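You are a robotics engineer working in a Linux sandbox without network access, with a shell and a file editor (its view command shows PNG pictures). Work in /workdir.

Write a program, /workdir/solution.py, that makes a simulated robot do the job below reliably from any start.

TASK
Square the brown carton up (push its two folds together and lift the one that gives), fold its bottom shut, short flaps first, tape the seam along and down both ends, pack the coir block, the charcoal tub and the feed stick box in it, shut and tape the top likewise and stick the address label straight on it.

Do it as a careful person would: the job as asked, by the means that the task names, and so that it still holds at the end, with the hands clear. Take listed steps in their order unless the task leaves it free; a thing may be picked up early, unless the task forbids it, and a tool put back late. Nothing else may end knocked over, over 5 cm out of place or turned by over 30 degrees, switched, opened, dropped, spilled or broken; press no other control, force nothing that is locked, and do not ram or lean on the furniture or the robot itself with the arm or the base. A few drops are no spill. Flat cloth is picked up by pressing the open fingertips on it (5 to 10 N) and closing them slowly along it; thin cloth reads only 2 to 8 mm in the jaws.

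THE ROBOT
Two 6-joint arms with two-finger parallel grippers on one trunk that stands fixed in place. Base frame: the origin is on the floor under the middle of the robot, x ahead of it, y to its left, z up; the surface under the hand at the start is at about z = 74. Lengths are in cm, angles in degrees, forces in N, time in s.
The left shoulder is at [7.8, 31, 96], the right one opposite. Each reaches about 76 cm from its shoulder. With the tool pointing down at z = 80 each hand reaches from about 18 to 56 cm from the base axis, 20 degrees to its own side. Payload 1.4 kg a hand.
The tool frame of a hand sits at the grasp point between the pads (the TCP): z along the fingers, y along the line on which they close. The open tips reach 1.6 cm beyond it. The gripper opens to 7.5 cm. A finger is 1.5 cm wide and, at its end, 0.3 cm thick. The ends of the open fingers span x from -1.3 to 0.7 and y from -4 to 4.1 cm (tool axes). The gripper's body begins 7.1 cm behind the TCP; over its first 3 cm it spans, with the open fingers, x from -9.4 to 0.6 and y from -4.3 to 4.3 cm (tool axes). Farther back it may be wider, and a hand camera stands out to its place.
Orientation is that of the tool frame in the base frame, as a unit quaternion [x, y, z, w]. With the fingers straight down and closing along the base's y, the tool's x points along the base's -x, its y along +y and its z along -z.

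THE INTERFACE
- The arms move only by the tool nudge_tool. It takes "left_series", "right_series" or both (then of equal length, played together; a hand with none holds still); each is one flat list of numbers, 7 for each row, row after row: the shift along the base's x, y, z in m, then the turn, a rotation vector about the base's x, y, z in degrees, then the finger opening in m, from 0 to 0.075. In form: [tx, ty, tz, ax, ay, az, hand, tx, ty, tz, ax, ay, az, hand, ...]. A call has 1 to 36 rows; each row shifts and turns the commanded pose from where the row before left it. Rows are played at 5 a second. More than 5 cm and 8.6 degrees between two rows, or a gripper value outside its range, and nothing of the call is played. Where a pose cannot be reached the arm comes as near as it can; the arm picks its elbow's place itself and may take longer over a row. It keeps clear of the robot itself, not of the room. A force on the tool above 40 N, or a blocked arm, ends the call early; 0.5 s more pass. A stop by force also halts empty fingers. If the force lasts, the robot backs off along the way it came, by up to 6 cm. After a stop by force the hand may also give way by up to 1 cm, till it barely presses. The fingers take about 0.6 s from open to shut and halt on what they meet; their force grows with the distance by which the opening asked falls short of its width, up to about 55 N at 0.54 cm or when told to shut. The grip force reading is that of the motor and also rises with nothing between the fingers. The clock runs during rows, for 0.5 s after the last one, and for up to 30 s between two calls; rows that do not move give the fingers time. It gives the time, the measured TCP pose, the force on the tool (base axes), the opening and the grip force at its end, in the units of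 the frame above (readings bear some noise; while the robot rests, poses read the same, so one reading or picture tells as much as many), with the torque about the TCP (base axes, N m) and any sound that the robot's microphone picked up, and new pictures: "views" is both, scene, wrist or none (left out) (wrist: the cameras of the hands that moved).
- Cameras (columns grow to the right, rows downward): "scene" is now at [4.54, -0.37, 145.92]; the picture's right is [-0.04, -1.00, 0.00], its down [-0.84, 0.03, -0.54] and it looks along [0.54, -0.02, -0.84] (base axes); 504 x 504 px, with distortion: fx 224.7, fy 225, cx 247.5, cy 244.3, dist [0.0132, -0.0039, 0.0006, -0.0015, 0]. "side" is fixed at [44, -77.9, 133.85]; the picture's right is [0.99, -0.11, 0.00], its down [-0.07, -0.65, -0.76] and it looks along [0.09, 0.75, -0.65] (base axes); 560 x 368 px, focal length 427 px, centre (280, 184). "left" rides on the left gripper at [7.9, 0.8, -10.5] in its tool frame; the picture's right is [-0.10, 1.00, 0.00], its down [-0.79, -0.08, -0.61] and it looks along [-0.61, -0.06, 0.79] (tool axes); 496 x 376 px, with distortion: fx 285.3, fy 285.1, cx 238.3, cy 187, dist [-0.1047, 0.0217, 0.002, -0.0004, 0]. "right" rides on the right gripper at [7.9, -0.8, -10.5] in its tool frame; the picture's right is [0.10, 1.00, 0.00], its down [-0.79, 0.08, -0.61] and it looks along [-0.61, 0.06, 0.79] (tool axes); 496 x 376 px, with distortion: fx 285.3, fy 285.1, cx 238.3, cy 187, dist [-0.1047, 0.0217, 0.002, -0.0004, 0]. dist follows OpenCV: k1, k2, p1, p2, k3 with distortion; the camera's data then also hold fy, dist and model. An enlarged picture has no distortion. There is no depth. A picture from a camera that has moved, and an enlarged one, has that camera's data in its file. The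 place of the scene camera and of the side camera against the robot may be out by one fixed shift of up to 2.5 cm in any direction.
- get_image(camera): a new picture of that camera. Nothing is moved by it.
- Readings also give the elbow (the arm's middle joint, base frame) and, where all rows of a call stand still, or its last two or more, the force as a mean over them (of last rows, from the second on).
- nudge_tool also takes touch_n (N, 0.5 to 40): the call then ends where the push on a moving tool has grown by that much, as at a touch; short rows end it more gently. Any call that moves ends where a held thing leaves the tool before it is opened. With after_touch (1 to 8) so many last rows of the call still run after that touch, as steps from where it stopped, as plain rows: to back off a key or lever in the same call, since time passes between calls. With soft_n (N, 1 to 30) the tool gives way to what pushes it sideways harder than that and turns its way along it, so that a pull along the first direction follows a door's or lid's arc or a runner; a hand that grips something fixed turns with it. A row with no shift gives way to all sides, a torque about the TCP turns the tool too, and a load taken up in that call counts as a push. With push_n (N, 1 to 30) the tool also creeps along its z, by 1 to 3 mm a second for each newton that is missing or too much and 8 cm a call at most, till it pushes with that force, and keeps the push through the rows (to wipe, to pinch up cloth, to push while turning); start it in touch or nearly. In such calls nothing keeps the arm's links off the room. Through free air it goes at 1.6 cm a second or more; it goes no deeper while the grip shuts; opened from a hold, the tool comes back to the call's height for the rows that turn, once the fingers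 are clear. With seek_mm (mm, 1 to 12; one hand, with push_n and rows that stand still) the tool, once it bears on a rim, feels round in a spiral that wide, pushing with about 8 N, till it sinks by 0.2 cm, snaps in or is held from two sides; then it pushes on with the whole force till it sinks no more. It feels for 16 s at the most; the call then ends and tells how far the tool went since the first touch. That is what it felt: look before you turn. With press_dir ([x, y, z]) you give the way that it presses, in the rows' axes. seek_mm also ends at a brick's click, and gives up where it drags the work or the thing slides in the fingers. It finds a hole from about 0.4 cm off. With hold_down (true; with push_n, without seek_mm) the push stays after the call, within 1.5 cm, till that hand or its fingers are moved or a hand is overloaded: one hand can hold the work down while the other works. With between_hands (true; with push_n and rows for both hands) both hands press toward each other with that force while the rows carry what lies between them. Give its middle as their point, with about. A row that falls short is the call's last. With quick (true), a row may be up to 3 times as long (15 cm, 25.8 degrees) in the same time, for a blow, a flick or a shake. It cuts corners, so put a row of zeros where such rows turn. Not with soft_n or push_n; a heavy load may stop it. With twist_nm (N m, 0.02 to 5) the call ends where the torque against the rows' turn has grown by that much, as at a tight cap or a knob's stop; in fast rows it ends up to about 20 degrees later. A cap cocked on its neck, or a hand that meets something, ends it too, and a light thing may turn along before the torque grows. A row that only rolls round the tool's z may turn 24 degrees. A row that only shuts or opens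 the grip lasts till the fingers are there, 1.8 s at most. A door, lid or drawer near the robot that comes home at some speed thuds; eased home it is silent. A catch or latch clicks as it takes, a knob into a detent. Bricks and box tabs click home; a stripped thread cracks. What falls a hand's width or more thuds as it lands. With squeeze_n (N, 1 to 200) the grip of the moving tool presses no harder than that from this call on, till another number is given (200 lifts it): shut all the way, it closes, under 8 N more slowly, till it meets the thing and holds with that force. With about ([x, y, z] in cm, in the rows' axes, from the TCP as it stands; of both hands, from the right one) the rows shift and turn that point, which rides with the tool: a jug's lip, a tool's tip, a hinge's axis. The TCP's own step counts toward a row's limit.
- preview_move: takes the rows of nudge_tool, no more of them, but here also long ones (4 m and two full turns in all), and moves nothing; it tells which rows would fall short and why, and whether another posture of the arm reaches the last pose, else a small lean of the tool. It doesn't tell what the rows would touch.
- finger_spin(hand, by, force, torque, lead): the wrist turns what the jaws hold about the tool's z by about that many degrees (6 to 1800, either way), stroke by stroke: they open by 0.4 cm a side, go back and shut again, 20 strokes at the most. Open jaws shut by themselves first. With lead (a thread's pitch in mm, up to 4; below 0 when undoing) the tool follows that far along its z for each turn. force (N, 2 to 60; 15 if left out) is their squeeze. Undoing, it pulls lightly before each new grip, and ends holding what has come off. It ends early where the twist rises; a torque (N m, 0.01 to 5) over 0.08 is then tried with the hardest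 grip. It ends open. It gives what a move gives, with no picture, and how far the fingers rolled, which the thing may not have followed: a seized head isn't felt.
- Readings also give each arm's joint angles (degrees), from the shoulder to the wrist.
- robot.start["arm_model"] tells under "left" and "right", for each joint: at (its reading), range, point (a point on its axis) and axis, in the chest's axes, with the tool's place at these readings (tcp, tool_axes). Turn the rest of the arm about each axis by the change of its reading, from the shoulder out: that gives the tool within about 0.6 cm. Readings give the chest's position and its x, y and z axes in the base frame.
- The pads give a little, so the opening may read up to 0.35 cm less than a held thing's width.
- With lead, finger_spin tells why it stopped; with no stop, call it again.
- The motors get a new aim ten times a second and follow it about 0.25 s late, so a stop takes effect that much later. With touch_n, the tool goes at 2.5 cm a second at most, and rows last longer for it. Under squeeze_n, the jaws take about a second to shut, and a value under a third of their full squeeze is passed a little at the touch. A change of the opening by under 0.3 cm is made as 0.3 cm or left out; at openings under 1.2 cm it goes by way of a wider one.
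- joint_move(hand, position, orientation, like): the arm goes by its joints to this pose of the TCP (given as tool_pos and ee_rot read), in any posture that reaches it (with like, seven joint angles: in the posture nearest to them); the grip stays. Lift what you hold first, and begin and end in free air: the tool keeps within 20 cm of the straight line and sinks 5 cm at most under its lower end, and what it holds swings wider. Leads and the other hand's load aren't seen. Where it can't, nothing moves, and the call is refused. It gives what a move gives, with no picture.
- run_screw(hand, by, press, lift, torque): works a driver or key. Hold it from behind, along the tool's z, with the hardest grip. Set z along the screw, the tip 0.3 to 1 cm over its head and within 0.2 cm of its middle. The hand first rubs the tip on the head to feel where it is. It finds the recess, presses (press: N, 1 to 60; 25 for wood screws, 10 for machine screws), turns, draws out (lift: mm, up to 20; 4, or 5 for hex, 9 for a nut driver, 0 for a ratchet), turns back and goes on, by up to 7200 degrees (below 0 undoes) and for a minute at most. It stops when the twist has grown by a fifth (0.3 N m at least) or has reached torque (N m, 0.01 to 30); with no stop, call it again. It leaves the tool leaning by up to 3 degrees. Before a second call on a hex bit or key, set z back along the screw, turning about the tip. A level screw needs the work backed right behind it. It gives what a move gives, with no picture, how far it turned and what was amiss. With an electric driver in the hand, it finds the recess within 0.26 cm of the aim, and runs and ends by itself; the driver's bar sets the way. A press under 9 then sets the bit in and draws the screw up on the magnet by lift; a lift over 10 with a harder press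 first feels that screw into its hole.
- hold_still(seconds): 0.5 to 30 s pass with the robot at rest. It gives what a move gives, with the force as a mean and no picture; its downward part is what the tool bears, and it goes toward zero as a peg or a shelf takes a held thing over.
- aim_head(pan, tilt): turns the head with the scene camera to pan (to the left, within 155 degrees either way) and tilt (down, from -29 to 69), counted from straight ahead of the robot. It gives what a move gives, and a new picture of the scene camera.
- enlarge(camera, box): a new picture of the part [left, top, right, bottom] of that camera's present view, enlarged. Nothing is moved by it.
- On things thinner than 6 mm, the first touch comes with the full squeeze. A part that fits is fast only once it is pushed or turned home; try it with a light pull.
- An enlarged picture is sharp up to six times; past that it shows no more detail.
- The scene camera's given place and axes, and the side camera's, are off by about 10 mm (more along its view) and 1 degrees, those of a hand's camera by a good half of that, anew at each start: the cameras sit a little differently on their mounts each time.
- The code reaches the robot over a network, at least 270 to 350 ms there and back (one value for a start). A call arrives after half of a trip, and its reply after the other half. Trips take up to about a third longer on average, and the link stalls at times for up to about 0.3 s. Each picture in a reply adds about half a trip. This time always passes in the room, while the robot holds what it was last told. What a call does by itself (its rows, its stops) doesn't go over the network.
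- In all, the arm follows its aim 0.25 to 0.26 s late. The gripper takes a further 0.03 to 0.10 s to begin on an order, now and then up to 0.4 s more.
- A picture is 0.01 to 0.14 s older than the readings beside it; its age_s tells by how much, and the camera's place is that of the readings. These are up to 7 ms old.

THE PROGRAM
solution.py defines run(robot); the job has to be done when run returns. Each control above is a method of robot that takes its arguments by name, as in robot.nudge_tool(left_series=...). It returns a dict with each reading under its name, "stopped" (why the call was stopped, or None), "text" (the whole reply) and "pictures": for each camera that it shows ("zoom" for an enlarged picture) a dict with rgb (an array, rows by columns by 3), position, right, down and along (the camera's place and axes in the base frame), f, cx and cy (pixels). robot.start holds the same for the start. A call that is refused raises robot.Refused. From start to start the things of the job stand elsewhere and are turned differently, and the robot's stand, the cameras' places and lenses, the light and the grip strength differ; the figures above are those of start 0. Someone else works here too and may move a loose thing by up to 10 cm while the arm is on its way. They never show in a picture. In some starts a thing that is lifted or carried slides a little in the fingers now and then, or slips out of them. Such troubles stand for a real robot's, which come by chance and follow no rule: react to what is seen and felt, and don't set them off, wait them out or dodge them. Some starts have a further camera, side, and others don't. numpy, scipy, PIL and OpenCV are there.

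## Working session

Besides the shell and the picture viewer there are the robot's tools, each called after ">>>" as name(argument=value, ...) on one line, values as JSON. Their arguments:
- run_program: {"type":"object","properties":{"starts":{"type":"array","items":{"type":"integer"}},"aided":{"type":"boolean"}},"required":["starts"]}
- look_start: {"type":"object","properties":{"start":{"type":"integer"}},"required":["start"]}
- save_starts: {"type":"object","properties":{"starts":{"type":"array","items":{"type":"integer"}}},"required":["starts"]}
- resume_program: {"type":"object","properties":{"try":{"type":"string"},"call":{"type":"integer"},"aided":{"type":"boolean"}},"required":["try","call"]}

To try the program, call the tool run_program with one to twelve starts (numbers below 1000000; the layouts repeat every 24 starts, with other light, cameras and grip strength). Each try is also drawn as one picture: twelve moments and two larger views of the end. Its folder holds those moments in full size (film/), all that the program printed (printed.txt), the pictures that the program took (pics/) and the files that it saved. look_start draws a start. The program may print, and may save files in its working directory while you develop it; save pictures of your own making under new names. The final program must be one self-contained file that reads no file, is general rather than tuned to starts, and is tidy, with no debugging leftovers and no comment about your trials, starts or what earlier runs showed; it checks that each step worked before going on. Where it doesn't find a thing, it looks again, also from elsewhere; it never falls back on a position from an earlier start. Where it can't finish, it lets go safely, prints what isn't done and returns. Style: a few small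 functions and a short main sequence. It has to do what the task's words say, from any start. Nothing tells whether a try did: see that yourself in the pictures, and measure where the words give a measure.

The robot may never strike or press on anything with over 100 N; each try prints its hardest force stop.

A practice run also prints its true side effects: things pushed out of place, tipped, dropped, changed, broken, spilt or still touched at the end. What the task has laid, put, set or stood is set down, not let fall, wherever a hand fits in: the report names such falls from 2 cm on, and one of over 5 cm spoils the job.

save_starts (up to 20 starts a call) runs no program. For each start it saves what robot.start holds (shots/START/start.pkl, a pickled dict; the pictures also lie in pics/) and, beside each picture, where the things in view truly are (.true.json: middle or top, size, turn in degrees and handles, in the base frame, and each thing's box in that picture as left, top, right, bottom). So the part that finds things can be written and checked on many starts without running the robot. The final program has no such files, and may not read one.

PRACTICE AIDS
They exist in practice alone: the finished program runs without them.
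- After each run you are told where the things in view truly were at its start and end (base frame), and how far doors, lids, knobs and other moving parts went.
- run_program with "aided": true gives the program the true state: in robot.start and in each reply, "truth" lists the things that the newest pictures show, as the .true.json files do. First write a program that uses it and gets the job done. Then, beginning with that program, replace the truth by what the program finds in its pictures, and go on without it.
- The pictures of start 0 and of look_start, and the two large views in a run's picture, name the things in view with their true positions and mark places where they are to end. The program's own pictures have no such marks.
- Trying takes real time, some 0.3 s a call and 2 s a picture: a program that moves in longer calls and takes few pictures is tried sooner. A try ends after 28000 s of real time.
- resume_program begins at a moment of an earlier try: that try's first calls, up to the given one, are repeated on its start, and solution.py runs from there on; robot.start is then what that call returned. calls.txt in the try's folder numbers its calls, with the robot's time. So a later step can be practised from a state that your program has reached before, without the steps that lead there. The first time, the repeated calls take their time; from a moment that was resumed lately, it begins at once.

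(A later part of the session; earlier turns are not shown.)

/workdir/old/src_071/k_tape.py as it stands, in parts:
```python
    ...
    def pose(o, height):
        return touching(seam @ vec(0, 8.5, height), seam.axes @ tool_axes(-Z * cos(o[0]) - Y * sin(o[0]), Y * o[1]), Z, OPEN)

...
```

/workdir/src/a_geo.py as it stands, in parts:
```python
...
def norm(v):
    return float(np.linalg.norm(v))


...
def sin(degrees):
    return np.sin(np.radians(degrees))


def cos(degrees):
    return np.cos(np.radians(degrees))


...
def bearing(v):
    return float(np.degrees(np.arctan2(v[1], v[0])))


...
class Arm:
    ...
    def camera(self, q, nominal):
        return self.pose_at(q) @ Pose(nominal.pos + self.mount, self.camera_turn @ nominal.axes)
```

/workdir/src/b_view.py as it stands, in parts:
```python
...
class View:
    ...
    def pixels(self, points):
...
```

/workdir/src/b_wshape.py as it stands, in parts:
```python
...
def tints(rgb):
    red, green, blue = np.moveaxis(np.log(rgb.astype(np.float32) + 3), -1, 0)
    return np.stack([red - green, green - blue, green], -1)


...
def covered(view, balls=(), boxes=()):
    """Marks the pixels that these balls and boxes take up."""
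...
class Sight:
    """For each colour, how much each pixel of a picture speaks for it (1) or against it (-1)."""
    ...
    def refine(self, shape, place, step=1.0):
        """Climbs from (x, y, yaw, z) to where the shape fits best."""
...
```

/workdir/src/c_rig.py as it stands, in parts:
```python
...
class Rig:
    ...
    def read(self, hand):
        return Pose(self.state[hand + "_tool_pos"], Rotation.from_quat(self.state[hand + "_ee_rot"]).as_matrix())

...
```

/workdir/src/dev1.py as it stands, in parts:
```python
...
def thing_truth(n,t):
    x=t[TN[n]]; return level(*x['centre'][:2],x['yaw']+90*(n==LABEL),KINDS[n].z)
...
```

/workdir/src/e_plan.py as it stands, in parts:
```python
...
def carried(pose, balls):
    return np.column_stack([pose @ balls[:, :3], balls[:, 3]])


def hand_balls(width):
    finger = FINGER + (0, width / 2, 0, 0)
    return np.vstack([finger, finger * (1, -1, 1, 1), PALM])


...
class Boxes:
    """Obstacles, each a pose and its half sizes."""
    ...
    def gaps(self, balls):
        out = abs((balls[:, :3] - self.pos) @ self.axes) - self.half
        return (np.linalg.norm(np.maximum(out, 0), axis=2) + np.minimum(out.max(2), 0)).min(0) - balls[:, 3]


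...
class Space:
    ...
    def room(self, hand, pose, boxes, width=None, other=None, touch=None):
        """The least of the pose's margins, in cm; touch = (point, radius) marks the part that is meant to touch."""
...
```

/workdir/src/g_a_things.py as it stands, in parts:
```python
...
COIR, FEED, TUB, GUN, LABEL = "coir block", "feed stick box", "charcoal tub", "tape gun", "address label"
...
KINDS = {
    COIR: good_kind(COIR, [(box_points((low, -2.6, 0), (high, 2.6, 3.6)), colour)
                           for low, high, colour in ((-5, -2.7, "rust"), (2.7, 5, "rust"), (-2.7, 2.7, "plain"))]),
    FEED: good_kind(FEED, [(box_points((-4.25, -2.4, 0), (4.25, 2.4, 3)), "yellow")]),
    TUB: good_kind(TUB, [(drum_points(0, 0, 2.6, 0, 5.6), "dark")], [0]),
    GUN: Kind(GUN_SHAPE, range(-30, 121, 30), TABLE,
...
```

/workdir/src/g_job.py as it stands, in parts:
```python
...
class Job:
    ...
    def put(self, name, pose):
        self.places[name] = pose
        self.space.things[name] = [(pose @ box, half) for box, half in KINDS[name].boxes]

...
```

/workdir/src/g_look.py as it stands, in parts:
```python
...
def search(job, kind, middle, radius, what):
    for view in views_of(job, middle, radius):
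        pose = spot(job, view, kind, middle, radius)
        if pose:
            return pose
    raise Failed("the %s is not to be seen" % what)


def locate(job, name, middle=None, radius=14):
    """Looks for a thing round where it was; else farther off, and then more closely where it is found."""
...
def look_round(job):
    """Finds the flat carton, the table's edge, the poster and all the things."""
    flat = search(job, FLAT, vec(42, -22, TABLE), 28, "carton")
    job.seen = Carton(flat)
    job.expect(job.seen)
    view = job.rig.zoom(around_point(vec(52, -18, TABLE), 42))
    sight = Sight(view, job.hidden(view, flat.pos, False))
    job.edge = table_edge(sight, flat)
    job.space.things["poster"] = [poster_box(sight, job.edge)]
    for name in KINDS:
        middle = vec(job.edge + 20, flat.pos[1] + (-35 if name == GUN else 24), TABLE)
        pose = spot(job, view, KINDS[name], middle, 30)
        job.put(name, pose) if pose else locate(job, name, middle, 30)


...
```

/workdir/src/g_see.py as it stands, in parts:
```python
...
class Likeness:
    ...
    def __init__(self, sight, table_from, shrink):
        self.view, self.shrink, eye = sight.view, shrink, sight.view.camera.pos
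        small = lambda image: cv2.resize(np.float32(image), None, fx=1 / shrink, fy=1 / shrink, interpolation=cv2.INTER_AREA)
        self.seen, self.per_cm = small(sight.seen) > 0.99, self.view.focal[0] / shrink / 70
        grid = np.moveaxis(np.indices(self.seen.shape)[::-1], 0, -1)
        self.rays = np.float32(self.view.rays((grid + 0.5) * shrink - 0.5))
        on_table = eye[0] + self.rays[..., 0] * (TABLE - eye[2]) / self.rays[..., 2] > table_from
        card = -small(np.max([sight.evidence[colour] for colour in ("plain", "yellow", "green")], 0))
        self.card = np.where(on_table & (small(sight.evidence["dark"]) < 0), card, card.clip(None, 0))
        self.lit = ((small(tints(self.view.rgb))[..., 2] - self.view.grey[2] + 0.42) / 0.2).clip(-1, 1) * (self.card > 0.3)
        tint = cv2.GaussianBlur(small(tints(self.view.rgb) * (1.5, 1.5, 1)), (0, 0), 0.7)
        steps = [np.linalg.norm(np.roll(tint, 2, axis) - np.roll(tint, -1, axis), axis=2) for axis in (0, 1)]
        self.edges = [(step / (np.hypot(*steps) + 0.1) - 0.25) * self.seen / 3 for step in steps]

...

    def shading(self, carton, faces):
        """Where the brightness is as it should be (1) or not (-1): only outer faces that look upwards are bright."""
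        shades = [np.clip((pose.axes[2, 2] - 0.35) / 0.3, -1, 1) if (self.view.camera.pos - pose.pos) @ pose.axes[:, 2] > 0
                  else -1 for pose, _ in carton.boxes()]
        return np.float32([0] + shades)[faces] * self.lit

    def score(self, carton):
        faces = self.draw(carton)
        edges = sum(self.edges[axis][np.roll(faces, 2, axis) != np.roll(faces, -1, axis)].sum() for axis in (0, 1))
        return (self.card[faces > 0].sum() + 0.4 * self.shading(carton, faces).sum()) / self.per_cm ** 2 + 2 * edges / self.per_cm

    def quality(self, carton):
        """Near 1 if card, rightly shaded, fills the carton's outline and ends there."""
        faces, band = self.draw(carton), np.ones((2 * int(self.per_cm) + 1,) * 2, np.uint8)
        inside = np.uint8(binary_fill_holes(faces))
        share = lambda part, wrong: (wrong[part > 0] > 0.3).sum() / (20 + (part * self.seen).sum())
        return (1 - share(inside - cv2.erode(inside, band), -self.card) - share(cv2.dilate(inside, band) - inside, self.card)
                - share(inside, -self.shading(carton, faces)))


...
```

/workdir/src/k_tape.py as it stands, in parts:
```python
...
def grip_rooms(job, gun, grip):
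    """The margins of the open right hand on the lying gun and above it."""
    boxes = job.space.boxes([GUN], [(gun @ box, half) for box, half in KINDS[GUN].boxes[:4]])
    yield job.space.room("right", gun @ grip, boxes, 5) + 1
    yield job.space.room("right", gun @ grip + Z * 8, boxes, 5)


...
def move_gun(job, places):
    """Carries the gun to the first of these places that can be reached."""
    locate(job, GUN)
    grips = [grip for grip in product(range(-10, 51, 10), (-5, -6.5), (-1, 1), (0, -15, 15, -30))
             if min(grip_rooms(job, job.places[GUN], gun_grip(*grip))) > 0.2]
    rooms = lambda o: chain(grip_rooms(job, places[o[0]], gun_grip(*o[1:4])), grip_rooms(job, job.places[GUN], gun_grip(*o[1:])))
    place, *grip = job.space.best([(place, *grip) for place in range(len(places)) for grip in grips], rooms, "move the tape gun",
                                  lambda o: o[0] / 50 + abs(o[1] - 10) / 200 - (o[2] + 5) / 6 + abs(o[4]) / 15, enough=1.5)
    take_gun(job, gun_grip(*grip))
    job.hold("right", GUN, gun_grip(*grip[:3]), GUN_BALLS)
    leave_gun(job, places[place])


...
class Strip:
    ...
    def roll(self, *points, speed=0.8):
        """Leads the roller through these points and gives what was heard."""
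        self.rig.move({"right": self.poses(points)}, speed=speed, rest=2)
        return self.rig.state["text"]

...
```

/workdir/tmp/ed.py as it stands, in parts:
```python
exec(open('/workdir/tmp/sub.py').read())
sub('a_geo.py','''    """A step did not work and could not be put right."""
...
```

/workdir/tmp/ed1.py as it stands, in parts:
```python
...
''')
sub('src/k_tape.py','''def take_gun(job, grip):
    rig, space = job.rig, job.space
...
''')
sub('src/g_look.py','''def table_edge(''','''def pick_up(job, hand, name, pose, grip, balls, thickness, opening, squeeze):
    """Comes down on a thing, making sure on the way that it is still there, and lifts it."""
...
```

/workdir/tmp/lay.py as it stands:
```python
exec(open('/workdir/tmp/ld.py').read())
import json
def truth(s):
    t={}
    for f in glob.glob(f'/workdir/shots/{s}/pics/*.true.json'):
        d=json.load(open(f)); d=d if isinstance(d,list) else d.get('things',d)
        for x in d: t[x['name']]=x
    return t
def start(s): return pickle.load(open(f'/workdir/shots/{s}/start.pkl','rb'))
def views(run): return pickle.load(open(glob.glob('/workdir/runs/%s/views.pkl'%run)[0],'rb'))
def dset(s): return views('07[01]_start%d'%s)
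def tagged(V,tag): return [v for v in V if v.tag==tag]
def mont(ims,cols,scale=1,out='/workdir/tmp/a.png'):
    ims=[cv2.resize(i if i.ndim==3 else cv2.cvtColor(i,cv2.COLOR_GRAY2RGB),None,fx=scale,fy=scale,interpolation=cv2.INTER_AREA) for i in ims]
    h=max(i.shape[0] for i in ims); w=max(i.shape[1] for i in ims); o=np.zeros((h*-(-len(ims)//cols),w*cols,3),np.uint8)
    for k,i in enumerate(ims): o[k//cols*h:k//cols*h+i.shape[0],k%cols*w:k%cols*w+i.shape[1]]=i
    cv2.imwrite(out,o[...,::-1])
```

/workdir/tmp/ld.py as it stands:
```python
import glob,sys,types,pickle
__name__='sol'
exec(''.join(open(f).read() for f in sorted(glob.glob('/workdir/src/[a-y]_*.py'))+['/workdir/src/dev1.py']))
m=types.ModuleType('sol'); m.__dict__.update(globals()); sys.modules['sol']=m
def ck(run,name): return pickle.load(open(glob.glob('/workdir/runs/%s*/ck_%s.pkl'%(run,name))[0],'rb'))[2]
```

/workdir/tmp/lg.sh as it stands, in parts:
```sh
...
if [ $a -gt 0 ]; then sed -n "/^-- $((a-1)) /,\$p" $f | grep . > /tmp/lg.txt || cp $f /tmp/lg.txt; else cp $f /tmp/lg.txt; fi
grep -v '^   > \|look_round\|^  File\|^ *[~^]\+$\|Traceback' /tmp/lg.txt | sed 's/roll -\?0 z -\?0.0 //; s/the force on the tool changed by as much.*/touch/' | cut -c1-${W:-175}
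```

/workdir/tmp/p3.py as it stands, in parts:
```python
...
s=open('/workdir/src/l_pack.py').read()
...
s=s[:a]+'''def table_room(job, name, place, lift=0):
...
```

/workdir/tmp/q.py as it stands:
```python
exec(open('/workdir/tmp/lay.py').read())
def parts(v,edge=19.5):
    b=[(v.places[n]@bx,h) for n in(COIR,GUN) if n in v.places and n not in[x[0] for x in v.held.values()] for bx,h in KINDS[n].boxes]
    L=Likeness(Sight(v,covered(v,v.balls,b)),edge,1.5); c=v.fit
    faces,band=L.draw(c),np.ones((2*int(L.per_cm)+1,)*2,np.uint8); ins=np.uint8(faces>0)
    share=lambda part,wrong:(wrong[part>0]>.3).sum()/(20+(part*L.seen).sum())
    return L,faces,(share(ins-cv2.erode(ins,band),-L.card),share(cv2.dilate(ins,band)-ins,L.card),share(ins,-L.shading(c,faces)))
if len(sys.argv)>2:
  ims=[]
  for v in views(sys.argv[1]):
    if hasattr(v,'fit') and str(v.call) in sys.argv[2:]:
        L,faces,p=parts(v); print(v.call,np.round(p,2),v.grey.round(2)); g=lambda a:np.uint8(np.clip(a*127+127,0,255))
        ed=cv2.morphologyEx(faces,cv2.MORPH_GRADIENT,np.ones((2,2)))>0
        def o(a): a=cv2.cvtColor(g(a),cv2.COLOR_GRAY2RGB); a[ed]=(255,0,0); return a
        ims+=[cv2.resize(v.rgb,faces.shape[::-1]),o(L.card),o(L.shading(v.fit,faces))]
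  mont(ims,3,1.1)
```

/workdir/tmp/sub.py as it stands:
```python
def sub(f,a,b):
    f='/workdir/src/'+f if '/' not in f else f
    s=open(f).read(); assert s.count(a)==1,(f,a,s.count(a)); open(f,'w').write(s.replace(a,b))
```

```bash
cd /workdir; cat > tmp/p1.py <<'E'
exec(open('/workdir/tmp/sub.py').read())
f='src/g_see.py'
sub(f,"""        self.lit = ((small(tints(self.view.rgb))[..., 2] - self.view.grey[2] + 0.42) / 0.2).clip(-1, 1) * (self.card > 0.3)
        tint = cv2.GaussianBlur(small(tints(self.view.rgb) * (1.5, 1.5, 1)), (0, 0), 0.7)
        steps = [np.linalg.norm(np.roll(tint, 2, axis) - np.roll(tint, -1, axis), axis=2) for axis in (0, 1)]
""","""        bright = tints(self.view.rgb)[..., 2]
        self.lit = ((small(bright) - self.view.grey[2] + 0.42) / 0.2).clip(-1, 1) * (self.card > 0.3)
        fluting = (small(cv2.GaussianBlur(abs(bright - cv2.GaussianBlur(bright, (0, 0), 1.5)), (0, 0), 1)) - 0.03).clip(0)
        tint = cv2.GaussianBlur(small(tints(self.view.rgb) * (1.5, 1.5, 1)), (0, 0), 0.7)
        steps = [np.linalg.norm(np.roll(tint, 2, axis) - np.roll(tint, -1, axis), axis=2) + 2 * fluting for axis in (0, 1)]
""")
sub(f,'''    def shading(self, carton, faces):
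        """Where the brightness is as it should be (1) or not (-1): only outer faces that look upwards are bright."""
        shades = [np.clip((pose.axes[2, 2] - 0.35) / 0.3, -1, 1) if (self.view.camera.pos - pose.pos) @ pose.axes[:, 2] > 0
                  else -1 for pose, _ in carton.boxes()]
        return np.float32([0] + shades)[faces] * self.lit
''','''    def misshaded(self, carton, faces):
        """Where the brightness is not as it should be: outer faces that look upwards are bright, steep and inner ones dark."""
        shades = [np.interp(pose.axes[2, 2], (0.05, 0.25, 0.72, 0.95), (-1, 0, 0, 1))
                  if (self.view.camera.pos - pose.pos) @ pose.axes[:, 2] > 0 else -1 for pose, _ in carton.boxes()]
        return (-np.float32([0] + shades)[faces] * self.lit).clip(0)
''')
sub(f,"""        return (self.card[faces > 0].sum() + 0.4 * self.shading(carton, faces).sum()) / self.per_cm ** 2 + 2 * edges / self.per_cm
""","""        filled = (self.card + 0.4 * abs(self.lit))[faces > 0].sum() - 0.8 * self.misshaded(carton, faces).sum()
        return filled / self.per_cm ** 2 + 2 * edges / self.per_cm
""")
sub(f,"share(inside, -self.shading(carton, faces))","share(inside, self.misshaded(carton, faces))")
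f='src/k_tape.py'
sub(f,'''    """The margins of the open right hand on the lying gun and above it."""
    boxes = job.space.boxes([GUN], [(gun @ box, half) for box, half in KINDS[GUN].boxes[:4]])
    yield job.space.room("right", gun @ grip, boxes, 5) + 1
''','''    """The margins of the open right hand beside the gun's roll, on the lying gun and above it."""
    boxes = job.space.boxes([GUN])
    yield Boxes(KINDS[GUN].boxes[:4]).gaps(carried(grip, hand_balls(5))).min() - 1
    yield job.space.room("right", gun @ grip, boxes, 5) + 1
''')
sub(f,"(-5, -6.5), (-1, 1)","(-5, -6.5, -8), (-1, 1)")
E
python tmp/p1.py; sed -i 's/L.shading(/-L.misshaded(/g; s/--L/L/g' tmp/q.py; cat tmp/sub.py
cat > tmp/f3.py <<'E'
exec(open('/workdir/tmp/lay.py').read())
V=[v for v in views('084_start16') if 'look_round' in v.tag]; ims=[]
for v in V:
    job=ck('084_start16',0); s=Sight(v,covered(v,v.balls)); K=KINDS[COIR]; T=thing_truth(COIR,v.truth)
    print(v.call,v.tag,T,job.places[COIR],s.quality(K.shape,s.refine(K.shape,(*T.pos[:2],bearing(T.axes[:,0]),74))),s.quality(K.shape,job.places[COIR]))
    p=v.pixels(T.pos).astype(int); w=np.s_[p[1]-40:p[1]+40,p[0]-40:p[0]+40]
    ims+=[cv2.resize(a,None,fx=4,fy=4,interpolation=cv2.INTER_NEAREST) for a in(v.rgb[w],np.uint8(s.evidence['rust'][w]*127+127),np.uint8(s.evidence['plain'][w]*127+127))]
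mont(ims,3,1)
E
python tmp/f3.py
```

```text
def sub(f,a,b):
    f='/workdir/src/'+f if '/' not in f else f
    s=open(f).read(); assert s.count(a)==1,(f,a,s.count(a)); open(f,'w').write(s.replace(a,b))
4 0 look_round:1184 zoom. P(46.0,2.6,74.0;176) P(45.0,-2.5,74.0;117) 0.518886198811403 0.005470500224681651
40 0 look_round:1184 zoom. P(46.0,2.6,74.0;176) P(45.0,-2.5,74.0;117) 0.5093084334012746 0.1977406567446143
```

View /workdir/tmp/a.png

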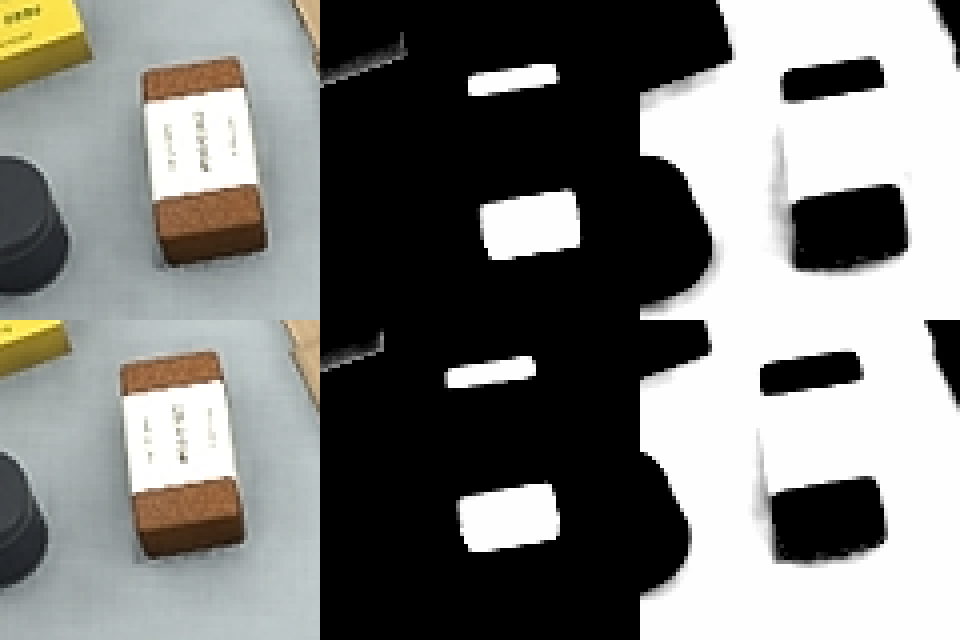

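```bash
cd /workdir; cat > tmp/p1.py <<'E'
exec(open('/workdir/tmp/sub.py').read())
sub('src/g_look.py',"""        job.put(name, pose) if pose else locate(job, name, middle, 30)
""","""        locate(job, name, *((pose.pos, 14) if pose else (middle, 30)))
""")
E
python tmp/p1.py; for s in 6 14 17; do echo == $s; grep -n "last edge\|> hold the carton\|^-- 5\|^-- 12\|bear" runs/084_start$s/log.txt | cut -c1-130; done; n=$(grep -n "last edge" runs/084_start6/trace.txt | head -1 | cut -d: -f1); sed -n "$((n-52)),${n}p" runs/084_start6/trace.txt | sed 's/roll -\?0 z -\?0.0 //; s/  */ /g; s/\[ /[/g' | grep -v "^ #.*Strip\|^ #.*down_last" | cut -c1-170
```

```text
== 6
61:-- 5 fold the bottom's long flaps done, call 221, t 781, real 1501
67:    bear 1 calls [-1.  2. 26.]
69:   > hold the carton (array([-0.3, -0.9, -0.3]), array([ 0.1,  0.3, -1. ])) 7 room 0.8 1s
70:    bear 2 calls [ 0. -1. 20.]
71:Trouble: the tape gun did not get over the last edge.
80:    bear 1 calls [-2.  6. 31.]
82:   > hold the carton (array([-0.3, -0.9, -0.3]), array([ 0.1,  0.3, -1. ])) 7 room 0.8 1s
83:    bear 2 calls [-1.  0. 21.]
84:Trouble: the tape gun did not get over the last edge.
103:    bear 1 calls [-3.  9. 30.]
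105:   > hold the carton (array([-0.3, -0.9, -0.3]), array([ 0.1,  0.3, -1. ])) 7 room 1.0 1s
106:    bear 2 calls [-1. -0. 20.]
108:Trouble: the tape gun did not get over the last edge.
== 14
57:-- 5 fold the bottom's long flaps done, call 200, t 732, real 1359
62:    bear 1 calls [-5.  6. 29.]
64:   > hold the carton (array([-0.3, -0.9, -0.3]), array([-0.2,  0.4, -0.9])) 7 room 1.2 1s
65:    bear 2 calls [-1.  3. 20.]
66:Trouble: the tape gun did not get over the last edge.
72:    bear 1 calls [-2.  9. 35.]
74:   > hold the carton (array([-0.3, -0.9, -0.3]), array([-0.2,  0.4, -0.9])) 7 room 1.2 1s
75:    bear 2 calls [-1.  4. 23.]
129:-- 12 fold the top's long flaps done, call 507, t 1668, real 2860
134:    bear 1 calls [-4.  4. 28.]
136:   > hold the carton (array([-0.2, -0.8, -0.5]), array([-0.1,  0.5, -0.8])) 7 room 1.0 1s
137:    bear 2 calls [-1.  2. 25.]
148:    bear 1 calls [-5.  9. 32.]
150:   > hold the carton (array([-0.2, -0.8, -0.5]), array([-0.1,  0.5, -0.8])) 7 room 1.1 1s
151:    bear 2 calls [-2.  2. 21.]
== 17
84:-- 5 fold the bottom's long flaps done, call 242, t 839, real 1583
89:    bear 1 calls [-4.  2. 26.]
91:   > hold the carton (array([ 0. , -0.7, -0.7]), array([-0.6,  0.5, -0.6])) 7 room 1.0 1s
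92:    bear 1 calls [-0.  4. 22.]
95:Trouble: the tape gun did not get over the last edge.
101:    bear 1 calls [-3.  7. 32.]
103:   > hold the carton (array([-0.2, -0.7, -0.7]), array([-0.4,  0.7, -0.6])) 7 room 1.2 1s
104:    bear 1 calls [ 1.  4. 21.]
105:Trouble: the tape gun did not get over the last edge.
111:    bear 1 calls [-2.  7. 31.]
113:   > hold the carton (array([-0.2, -0.7, -0.7]), array([-0.4,  0.7, -0.6])) 7 room 1.2 1s
114:    bear 2 calls [-1.  4. 23.]
115:Trouble: the tape gun did not get over the last edge.
121:    bear 1 calls [-2.  6. 31.]
123:   > hold the carton (array([ 0. , -0.7, -0.7]), array([-0.6,  0.5, -0.6])) 7 room 1.1 1s
124:    bear 1 calls [-0.  6. 21.]
185:-- 12 fold the top's long flaps done, call 710, t 2177, real 3698
190:    bear 1 calls [-2.  2. 29.]
192:   > hold the carton (array([-0.3, -0.9, -0.3]), array([-0.2,  0.4, -0.9])) 7 room 1.2 1s
193:    bear 2 calls [ 1.  7. 24.]
 C[41.2 -19.6 26.6 90. ] roll 0 z -0.1 ang 88 bb=90 fb=90 lb=91 rb=90 bt=9 ft=-7 | tape in hand [-1.4 0.2 3.9]
 roll [0. 1.2 0. 1. -10. ] -> [-0.2 0.3 0.4] F[1. -2. 6.] r
 #253 t864 lift_off:2020 _mv2. L tip[36.8 -13.1 95.2] lag[-0.1 -0. -0.1] F[-1. 3. -2.] w7.50
 C[41.2 -19.6 26.7 90.1] roll 0 z -0.1 ang 88 bb=90 fb=90 lb=91 rb=90 bt=9 ft=-7 | tape in hand [-1.4 0.2 3.9]
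 > hold the carton (array([-0.3, -0.9, -0.3]), array([0.1, 0.3, -1. ])) 7 room 0.8 1s
 #259 t868 hold_carton:2014 trav. L tip[36.1 -11.9 97.4] lag[-0. 0. -0.1] F[4. -5. 1.] w7.50
 C[41.2 -19.6 26.7 90.1] roll 0 z -0.1 ang 88 bb=90 fb=90 lb=91 rb=90 bt=9 ft=-7 | tape in hand [-1.4 0.2 3.9]
 #260 t873 hold_carton:2014 trav. L tip[42.6 -11.6 95.1] lag[-0.1 0.1 0.1] F[-8. 2. -1.] w0.00
 C[41.2 -19.6 26.5 90. ] roll 0 z -0.2 ang 88 bb=90 fb=90 lb=91 rb=90 bt=9 | tape in hand [-1.4 0.2 3.9]
 #261 t877 bear_down:1973 _mv2. L tip[42.2 -11.5 91.5] lag[-0. -1.7 3.6] F[-1. -0. 16.] w0.00
 C[41.2 -19.6 26.5 90. ] roll 0 z -0.2 ang 88 bb=90 fb=90 lb=91 rb=90 bt=9 | tape in hand [-1.4 0.3 3.9]
 #262 t879 bear_down:1973 _mv2. L tip[41.8 -11.5 91.1] lag[-0.1 -2.7 5.1] F[0. -1. 20.] w0.00
 C[41.4 -19.5 26.5 90.1] roll 0 z -0.1 ang 88 bb=90 fb=90 lb=91 rb=90 bt=11 | tape in hand [-1.5 0.2 3.9]
 bear 2 calls [0. -1. 20.]
 centre 0.05
 #264 t883 along_top:1947 _rol. R tip[39.3 -13. 109.7] lag[0.7 0.1 1.9] F[2. -0. 4.] w2.19 [heard: rip, rip]
 C[42.1 -19.1 26.6 90.2] roll 0 z -0.3 ang 88 bb=90 fb=90 lb=91 rb=90 bt=17 | tape in hand [-1.6 0.5 3.9]
 roll [4. 1.2 20. 1. -10. ] -> [-0.7 4.6 -0.1] F[2. -1. 4.] rr
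 centre -0.30
 #266 t888 along_top:1947 _rol. R tip[34.2 -1.9 107. ] lag[-0.1 -0.2 -0.7] F[-1. -2. -2.] w2.19
 C[42.4 -19. 26.6 90.7] roll 0 z -0.2 ang 88 bb=90 fb=90 lb=91 rb=90 bt=18 | tape in hand [-1.4 0.9 3.9]
 roll [8.5 1.2 45. 1. -6. ] -> [-0.2 9.6 -0.2] F[-2. -2. -2.] .
 C[42.4 -19. 26.6 90.7] roll 0 z -0.2 ang 88 bb=90 fb=90 lb=91 rb=90 bt=19 | tape in hand [-1.4 0.9 3.8]
 roll [9.2 1.2 45. 1. -6. ] -> [-0.1 10.4 -0.2] F[-1. -2. -3.] .
 C[42.4 -19. 26.6 90.7] roll 0 z -0.2 ang 88 bb=90 fb=90 lb=91 rb=90 bt=19 | tape in hand [-1.4 0.8 3.9]
 roll [9.9 1.2 45. 1. -6. ] -> [-0.1 11.1 -0.2] F[-2. -2. -3.] .
 C[42.5 -18.9 26.6 90.9] roll 0 z -0.2 ang 88 bb=90 fb=90 lb=91 rb=90 bt=19 | tape in hand [-1.5 0.8 3.9]
 roll [10.6 1.2 45. 1. -6. ] -> [-0. 12.4 -0.5] F[-1. -1. -4.] .
 C[42.5 -18.9 26.6 90.9] roll 0 z -0.2 ang 88 bb=90 fb=90 lb=91 rb=90 bt=19 | tape in hand [-1.6 0.7 3.8]
 roll [11.3 1.2 45. 1. -6. ] -> [-0.1 13.2 -0.8] F[0. 0. -2.] .
 C[42.5 -18.9 26.6 90.9] roll 0 z -0.2 ang 88 bb=90 fb=90 lb=91 rb=90 bt=19 | tape in hand [-1.5 0.7 3.8]
 roll [12. 1.2 45. 1. -6. ] -> [-0. 13.9 -0.7] F[0. 0. -3.] S
 C[42.5 -18.9 26.6 90.9] roll 0 z -0.2 ang 88 bb=90 fb=90 lb=91 rb=90 bt=19 | tape in hand [-1.5 0.7 3.9]
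 roll [12.7 1.2 45. 1. -6. ] -> [0.1 14.6 -0.6] F[-2. -1. -5.] .
 C[42.5 -18.9 26.6 90.9] roll 0 z -0.2 ang 88 bb=90 fb=90 lb=91 rb=90 bt=19 | tape in hand [-1.5 0.7 3.9]
 roll [13.4 1.2 45. 1. -6. ] -> [0. 15.4 -0.6] F[-2. -2. -5.] .
 C[42.5 -18.9 26.6 90.9] roll 0 z -0.2 ang 88 bb=90 fb=90 lb=91 rb=90 bt=19 | tape in hand [-1.4 0.8 3.9]
 roll [14.1 1.2 45. 1. -6. ] -> [-0.3 15.6 -0.6] F[-0. -3. -4.] .
 C[42.5 -18.9 26.6 90.9] roll 0 z -0.2 ang 88 bb=90 fb=90 lb=91 rb=90 bt=19 | tape in hand [-1.4 0.9 4. ]
 roll [14.8 1.2 45. 1. -6. ] -> [-0.6 15.7 -0.5] F[-3. -8. -6.] .
 C[42.5 -18.9 26.6 90.9] roll 0 z -0.2 ang 88 bb=90 fb=90 lb=91 rb=90 bt=19 | tape in hand [-1.3 0.9 3.9]
 roll [15.5 1.2 45. 1. -6. ] -> [-1. 15.8 -0.5] F[-6. -9. -7.] .
Trouble: the tape gun did not get over the last edge.
```

```bash
cd /workdir; grep -h "saw" runs/084_start6/log.txt | sed -n 12,16p | cut -c1-190; python - <<'E'
import sys; sys.argv=['x']
exec(open('/workdir/tmp/lay.py').read())
ims=[]
for r in('084_start6','084_start17'):
  V=[v for v in views(r) if v.tag.startswith('6 centre')]
  print([v.call for v in V[:7]]); ims+=[v.rgb for v in V[:6]]
mont(ims,4,.72)
E
```

```text
    saw C[ 40.6 -20.7  25.7  90. ] roll 0 z 0.0 ang 88 bb=47 fb=50 lb=90 rb=90 q0.78  err [-0.2 -0.9 -0.7 -0.1] ang +0 ft 0/-4
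    saw C[ 40.8 -20.5  26.5  90. ] roll 0 z 0.0 ang 88 bb=90 fb=90 lb=90 rb=90 q0.79  err [-0.3 -0.8  0.  -0.2] ang +0 ft 0/-6 bt 0/8
    saw C[ 41.  -20.5  25.3  90. ] roll 0 z 0.0 ang 88 bb=85 fb=90 lb=90 rb=90 q0.82  err [-0.1 -0.8 -1.2 -0.2] ang +0 ft 0/-5
    saw C[ 40.6 -20.5  26.3  90. ] roll 0 z 0.0 ang 88 bb=90 fb=90 lb=90 rb=90 q0.83  err [-0.3 -0.8 -0.3 -0.1] ang +0 ft 0/-3 bt 0/6
    saw C[ 41.2 -20.7  25.9  90. ] roll 0 z 0.0 ang 88 bb=85 fb=90 lb=90 rb=90 q0.82  err [-0.  -0.8 -1.1 -0.5] ang +0 
[238, 247, 249, 251, 263, 265, 312]
[258, 270, 272, 274, 282, 284, 328]
```

View /workdir/tmp/a.png

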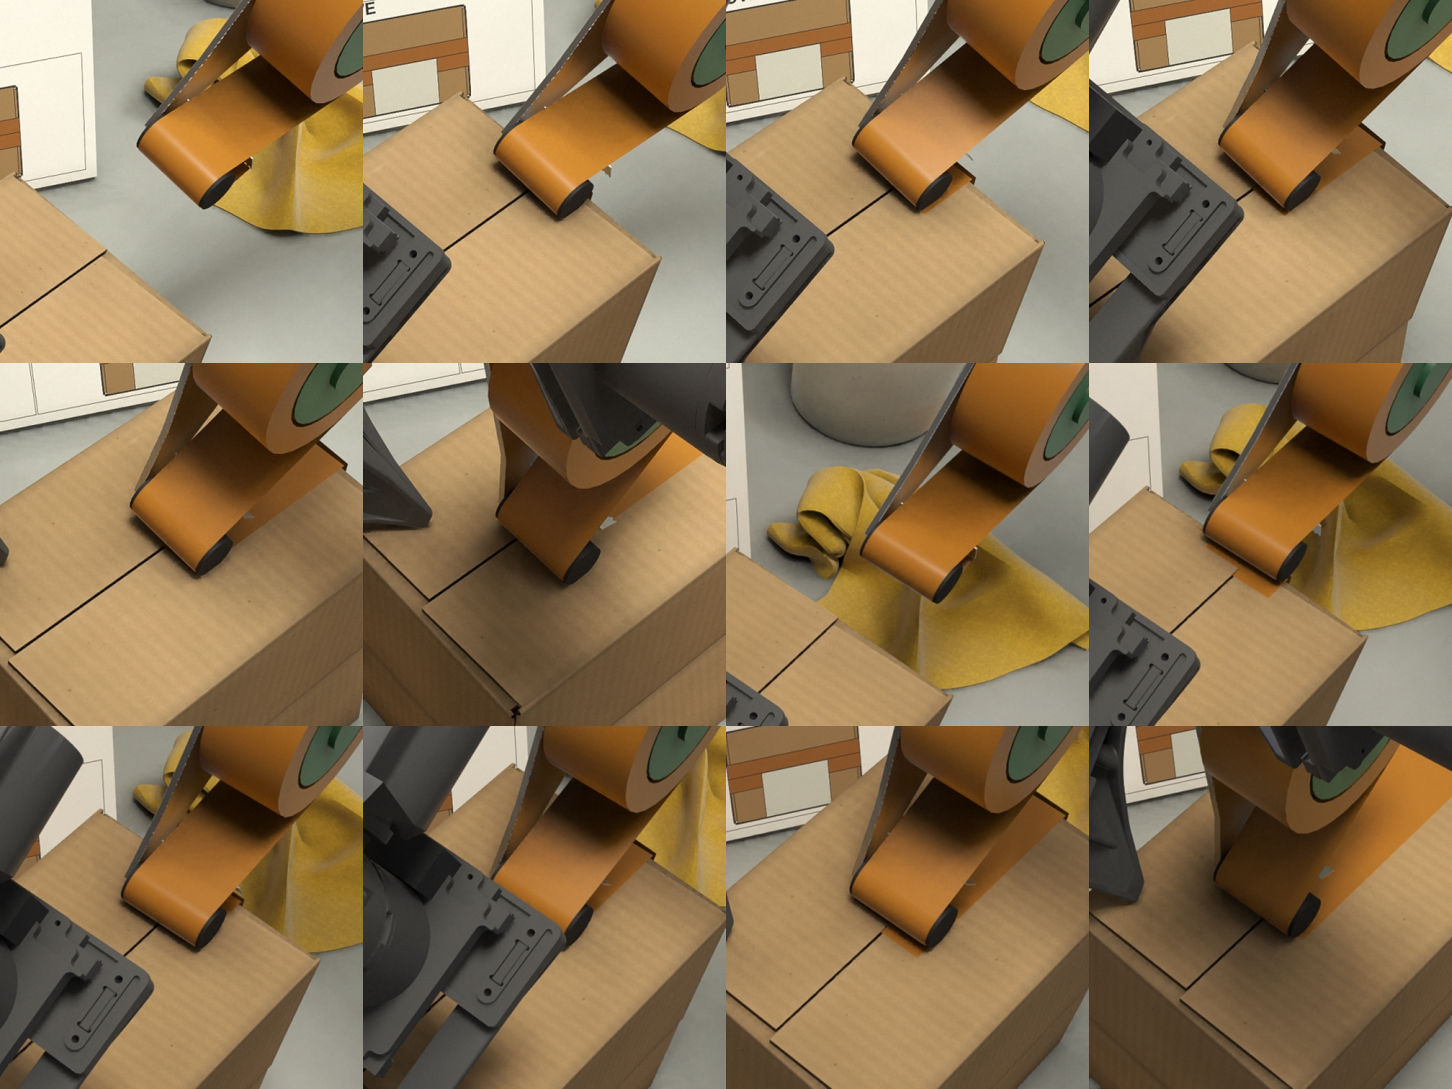

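```bash
cd /workdir; cat > tmp/edge.py <<'E'
import re,sys,numpy as np
for d in sys.argv[1:]:
    L=open('/workdir/runs/%s/trace.txt'%d).read().split('\n'); C=None; out=''; c0=None
    for l in L:
        m=re.search(r'C\[ *([-\d.]+) +([-\d.]+) +([-\d.]+) +([-\d.]+) *\]',l)
        if m and l.startswith('         C['): C=np.array(m.groups(),float)
        m=re.match(r' +roll \[(.*?)\] -> \[(.*?)\] F\[(.*?)\] (\S+)',l)
        if m:
            p,r,F=(np.array(m[k].split(),float) for k in(1,2,3))
            if p[0]==-15 and p[1]==2.5: c0=C; out+='\n%s %s:'%(d[4:],C.round(0))
            a=np.radians(c0[2]); dx=(C-c0)[:2]@(np.cos(a),np.sin(a)); dy=(C-c0)[:2]@(-np.sin(a),np.cos(a))
            if p[0]>=0 and p[1]==1.2: out+=' %.0f>%.1f,%.1f/%.0f%s%s'%(p[0],r[1],r[2],F[2],m[4].strip('.'),'<%.1f,%.1f>'%(dx,dy) if p[0] in(0,4,8.5) else '')
        if l.startswith('Trouble') and out and out[-1]!='!': out+=' '+l[9:45]+'!'
    print(out.strip())
E
python tmp/edge.py 084_start{6,8,9,11,12,13,14,15,17,18}
```

```text
start6 [ 41. -20.  26.  90.]: 0>0.3,0.4/6r<0.1,-0.0> 4>4.6,-0.1/4rr<1.1,0.0> 8>9.6,-0.2/-2<1.4,-0.0> 9>10.4,-0.2/-3 10>11.1,-0.2/-3 11>12.4,-0.5/-4 11>13.2,-0.8/-2 12>13.9,-0.7/-3S 13>14.6,-0.6/-5 13>15.4,-0.6/-5 14>15.6,-0.6/-4 15>15.7,-0.5/-6 16>15.8,-0.5/-7 the tape gun did not get over the la!
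start6 [ 41. -20.  27.  90.]: 0>1.2,0.7/4r<0.0,0.0> 4>5.0,0.2/3r<1.7,-0.3> 8>9.9,0.3/-2<1.7,-0.3> 9>11.3,-0.2/-5 10>12.1,-0.4/-5 11>12.9,-0.4/-2 11>13.7,-0.3/-5S 12>14.4,-0.3/-5 13>14.8,-0.3/-6 13>15.0,-0.3/-6 14>15.2,-0.3/-4 15>15.4,-0.3/-7 16>15.6,-0.3/-8 the tape gun did not get over the la!
start6 [ 41. -20.  27.  90.]: 0>0.7,0.3/5r<0.1,-0.0> 4>4.5,-0.3/4<1.8,-0.4> 8>9.9,-0.4/-4<1.8,-0.4> 9>10.6,-0.4/-4S 10>11.5,-0.4/-2 11>12.5,-0.6/-5 11>13.1,-0.7/-4 12>13.9,-0.6/-5 13>14.6,-0.6/-4 13>15.1,-0.7/-3 14>15.3,-0.6/-7 15>15.4,-0.6/-4 16>15.4,-0.6/-3 the tape gun did not get over the la!
start8 [ 40. -25.  28.  90.]: 0>0.3,1.0/7r<0.0,0.0> 4>4.1,0.9/4rr<-0.0,-0.1> 8>8.9,1.0/-1rr<-0.1,-0.0> 9>9.6,1.0/-1r 10>10.1,1.0/0 11>10.8,1.0/0 11>13.1,-0.4/-5 the tape has a gap.!
start9 [ 42. -21.  30.  90.]: 0>0.6,0.8/8r<0.0,0.0> 4>4.4,0.7/5rr<-0.4,-0.0> 8>8.9,0.7/1rr<-0.4,0.0> 9>9.5,0.7/-0 10>10.3,0.8/-1r 11>11.1,0.7/-0 11>13.0,-0.6/-6
start9 [ 41. -22.  31. 270.]: 0>0.4,0.9/6r<0.0,0.0> 4>4.2,0.8/6r<0.0,0.0> 8>8.8,0.8/1rrr<0.0,0.0> 9>9.6,0.8/-0 10>10.4,0.8/-0r 11>11.0,0.8/-0 11>13.0,-0.2/-3 the hand met something on its way to!
start11 [ 42. -26.  26.  90.]: 0>0.9,0.4/4r<-0.0,-0.1> 4>4.5,0.3/3rr<-0.4,-0.0> 8>9.4,0.3/1rr<-0.4,-0.0> 9>9.9,0.3/-1 10>10.6,0.3/-2r 11>11.4,0.3/-2 11>13.1,-0.7/-6 the charcoal tub was not under the h!
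start11 [ 43. -26.  31. 270.]: 0>1.0,0.5/5r<0.0,0.0> 4>4.7,0.4/6rr<0.0,0.0> 8>9.2,0.4/1rr<0.0,0.0> 9>9.8,0.4/-0 10>10.5,0.4/-1r 11>11.2,0.4/-1 11>12.9,-0.9/-7
start12 [ 40. -20.  30.  90.]: 0>0.4,0.8/6r<0.0,0.0> 4>4.3,0.9/6rr<0.0,0.0> 8>8.9,1.1/1rr<0.0,0.0> 9>9.4,1.1/1r 10>10.1,1.1/1 11>10.9,1.1/-0 11>13.1,-0.3/-5 the feed stick box was not under the!
start12 [ 42. -20.  27. 270.]: 0>0.3,1.0/7r<0.0,0.0> 4>4.3,1.1/7rr<0.0,0.0> 8>8.6,1.2/3rr<0.0,0.0> 9>9.4,1.2/2 10>10.1,1.2/1r 11>10.9,1.2/1 11>13.0,-0.4/-4
start13 [ 43. -22.  31.  90.]: 0>1.0,0.5/1r<0.0,0.0> 4>4.6,0.3/3r<0.0,0.0> 8>9.5,0.1/-0rrr<0.0,0.0> 9>10.0,0.1/-1 10>10.8,0.1/-2 11>11.6,0.1/-2r 11>13.1,-0.6/-6 12>13.9,-0.7/-5 the feed stick box was not under the!
start13 [ 43. -23.  30. 270.]: 0>1.0,0.6/4r<0.0,0.0> 4>4.5,0.4/5rr<0.0,0.0> 8>9.4,0.2/-2rr<0.0,0.0> 9>10.1,0.2/-2 10>10.8,0.2/-2 11>11.6,0.2/-1 11>12.9,-0.4/-4 12>13.8,-0.6/-4
start14 [ 41. -23.  29.  90.]: 0>1.0,0.3/4r<0.0,0.0> 4>4.5,0.2/5r<-0.4,-0.0> 8>9.4,0.0/-2rrr<-0.3,0.1> 9>10.1,0.0/-1 10>10.9,-0.0/-2 11>11.7,-0.0/-2 11>13.1,-0.7/-5 12>13.9,-0.7/-4 13>14.5,-0.7/-4 13>15.3,-0.7/-6 14>15.8,-0.7/-7 15>16.0,-0.7/-7 16>16.1,-0.6/-8 the tape gun did not get over the la!
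start14 [ 41. -24.  29.  90.]: 0>1.2,0.4/2r<-0.0,-0.1> 4>4.7,0.2/6rr<0.0,-0.8> 8>9.4,0.0/1rr<0.0,-0.8> 9>10.2,0.1/-2 10>11.1,-0.0/-3 11>12.6,-0.7/-5 11>13.3,-0.8/-4
start14 [ 44. -22.  31. 270.]: 0>0.8,0.5/4r<0.0,0.0> 4>4.6,0.3/5rr<0.0,0.0> 8>9.3,0.2/-2rr<0.0,0.0> 9>10.0,0.2/-1 10>10.6,0.2/-1 11>11.4,0.2/-2 11>13.0,-0.6/-3 the tape has a gap.!
start14 [ 44. -22.  31. 270.]: 0>0.9,0.5/4r<0.1,-0.1> 4>4.6,0.3/4rr<0.1,-0.2> 8>9.1,0.2/0rr<0.1,-0.2> 9>9.9,0.2/-2 10>10.7,0.2/-1 11>12.3,-0.5/-3 11>13.0,-0.8/-4 the hand met something on its way to!
start15 [ 42. -21.  28.  90.]: 0>0.8,0.4/6r<0.1,-0.0> 4>4.3,0.4/6rr<-0.1,-0.0> 8>9.1,0.4/2rr<-0.1,-0.0> 9>9.8,0.5/-1r 10>10.6,0.5/-2 11>11.3,0.4/-1 11>13.1,-0.5/-5 a move was stopped in row 5 (left ha!
start15 [ 43. -21.  28. 270.]: 0>0.7,0.6/5r<0.0,0.0> 4>4.4,0.6/4rr<0.0,0.0> 8>8.9,0.7/0rr<0.0,0.0> 9>9.8,0.7/2r 10>10.5,0.7/-1 11>12.4,-0.3/-2 the tape does not hold the flaps.!
start15 [ 43. -21.  29. 270.]: 0>1.0,0.5/6r<0.0,0.0> 4>4.4,0.5/8rr<0.0,0.0> 8>9.0,0.4/3rr<0.0,0.0> 9>9.7,0.4/-0 10>10.5,0.4/-0r 11>11.3,0.4/1 11>13.0,-0.7/-4 the tape has a gap.!
start15 [ 44. -22.  30. 270.]: 0>1.0,0.6/6r<0.0,0.0> 4>4.5,0.6/6rr<-0.0,-0.2> 8>8.8,0.7/2rr<-0.0,-0.2> 9>9.7,0.7/2r 10>10.5,0.7/0 11>12.3,-0.4/-3
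start17 [ 42. -20.  32.  90.]: 0>0.9,0.2/4r<0.0,0.0> 4>4.6,-0.0/6r<-0.3,0.1> 8>9.6,-0.2/0rr<-0.4,0.0> 9>10.3,-0.2/-3 10>11.1,-0.2/-3 11>12.0,-0.3/-5 11>13.1,-0.7/-5 12>13.8,-0.7/-5 13>14.6,-0.7/-6 13>15.3,-0.6/-4 14>15.6,-0.7/-4 15>15.6,-0.7/-4 16>15.6,-0.7/-4 the tape gun did not get over the la!
start17 [ 41. -21.  32.  90.]: 0>0.4,1.4/4r<0.0,0.0> 4>4.2,1.2/5r<-0.2,-0.3> 8>9.2,1.0/0rr<-0.2,-0.3> 9>10.0,1.0/-2 10>10.7,1.0/-2 11>11.4,1.0/-3 11>12.7,0.5/-4 12>13.2,0.4/-5 13>13.5,0.3/-4 13>13.6,0.4/-8 14>13.9,0.4/-7 15>14.0,0.4/-8 16>14.2,0.5/-9 the tape gun did not get over the la!
start17 [ 41. -21.  33.  90.]: 0>0.6,1.3/4r<0.0,0.0> 4>4.2,1.2/6r<-0.1,-0.3> 8>9.2,1.0/-0rrr<-0.1,-0.3> 9>9.9,1.0/-2 10>10.5,0.9/-3 11>11.3,1.0/-2 11>12.9,0.4/-5 12>13.5,0.3/-6 13>13.7,0.3/-6 13>13.9,0.3/-6 14>14.2,0.3/-7 15>14.4,0.3/-7 16>14.9,0.5/-6 the tape gun did not get over the la!
start17 [ 41. -22.  33.  90.]: 0>0.2,1.4/6r<0.0,0.0> 4>4.3,1.2/5rr<-0.0,-0.2> 8>9.2,1.0/1rrr<-0.0,-0.2> 9>9.9,1.0/-1 10>10.6,1.0/-1 11>11.2,1.0/-1r 11>12.8,0.2/-5 12>13.5,-0.0/-5
start17 [ 42. -20.  25. 270.]: 0>0.2,1.3/6r<0.0,0.0> 4>4.2,1.2/6rr<0.0,0.0> 8>9.7,1.0/-0rr<0.0,0.0> 9>10.2,1.0/-1 10>11.1,1.0/-1 11>11.7,1.0/-2r 11>13.1,0.4/-4 12>13.9,0.2/-1 the hand met something on its way to!
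start18 [ 44. -21.  30.  90.]: 0>1.0,0.4/4r<0.1,-0.0> 4>4.5,0.2/6rr<-0.2,-0.1> 8>9.3,0.2/-1rr<-0.3,-0.1> 9>10.0,0.2/0 10>11.0,0.2/-3 11>12.2,-0.2/-2 11>13.2,-0.6/-5 a move was stopped in row 8 (right h!
start18 [ 44. -21.  29. 270.]: 0>0.8,0.4/4r<0.0,0.0> 4>4.5,0.2/4r<0.0,0.0> 8>9.3,0.3/1rrr<0.0,0.0> 9>10.0,0.3/-0 10>10.8,0.3/-0 11>11.5,0.3/-0 11>13.2,-0.6/-4
```

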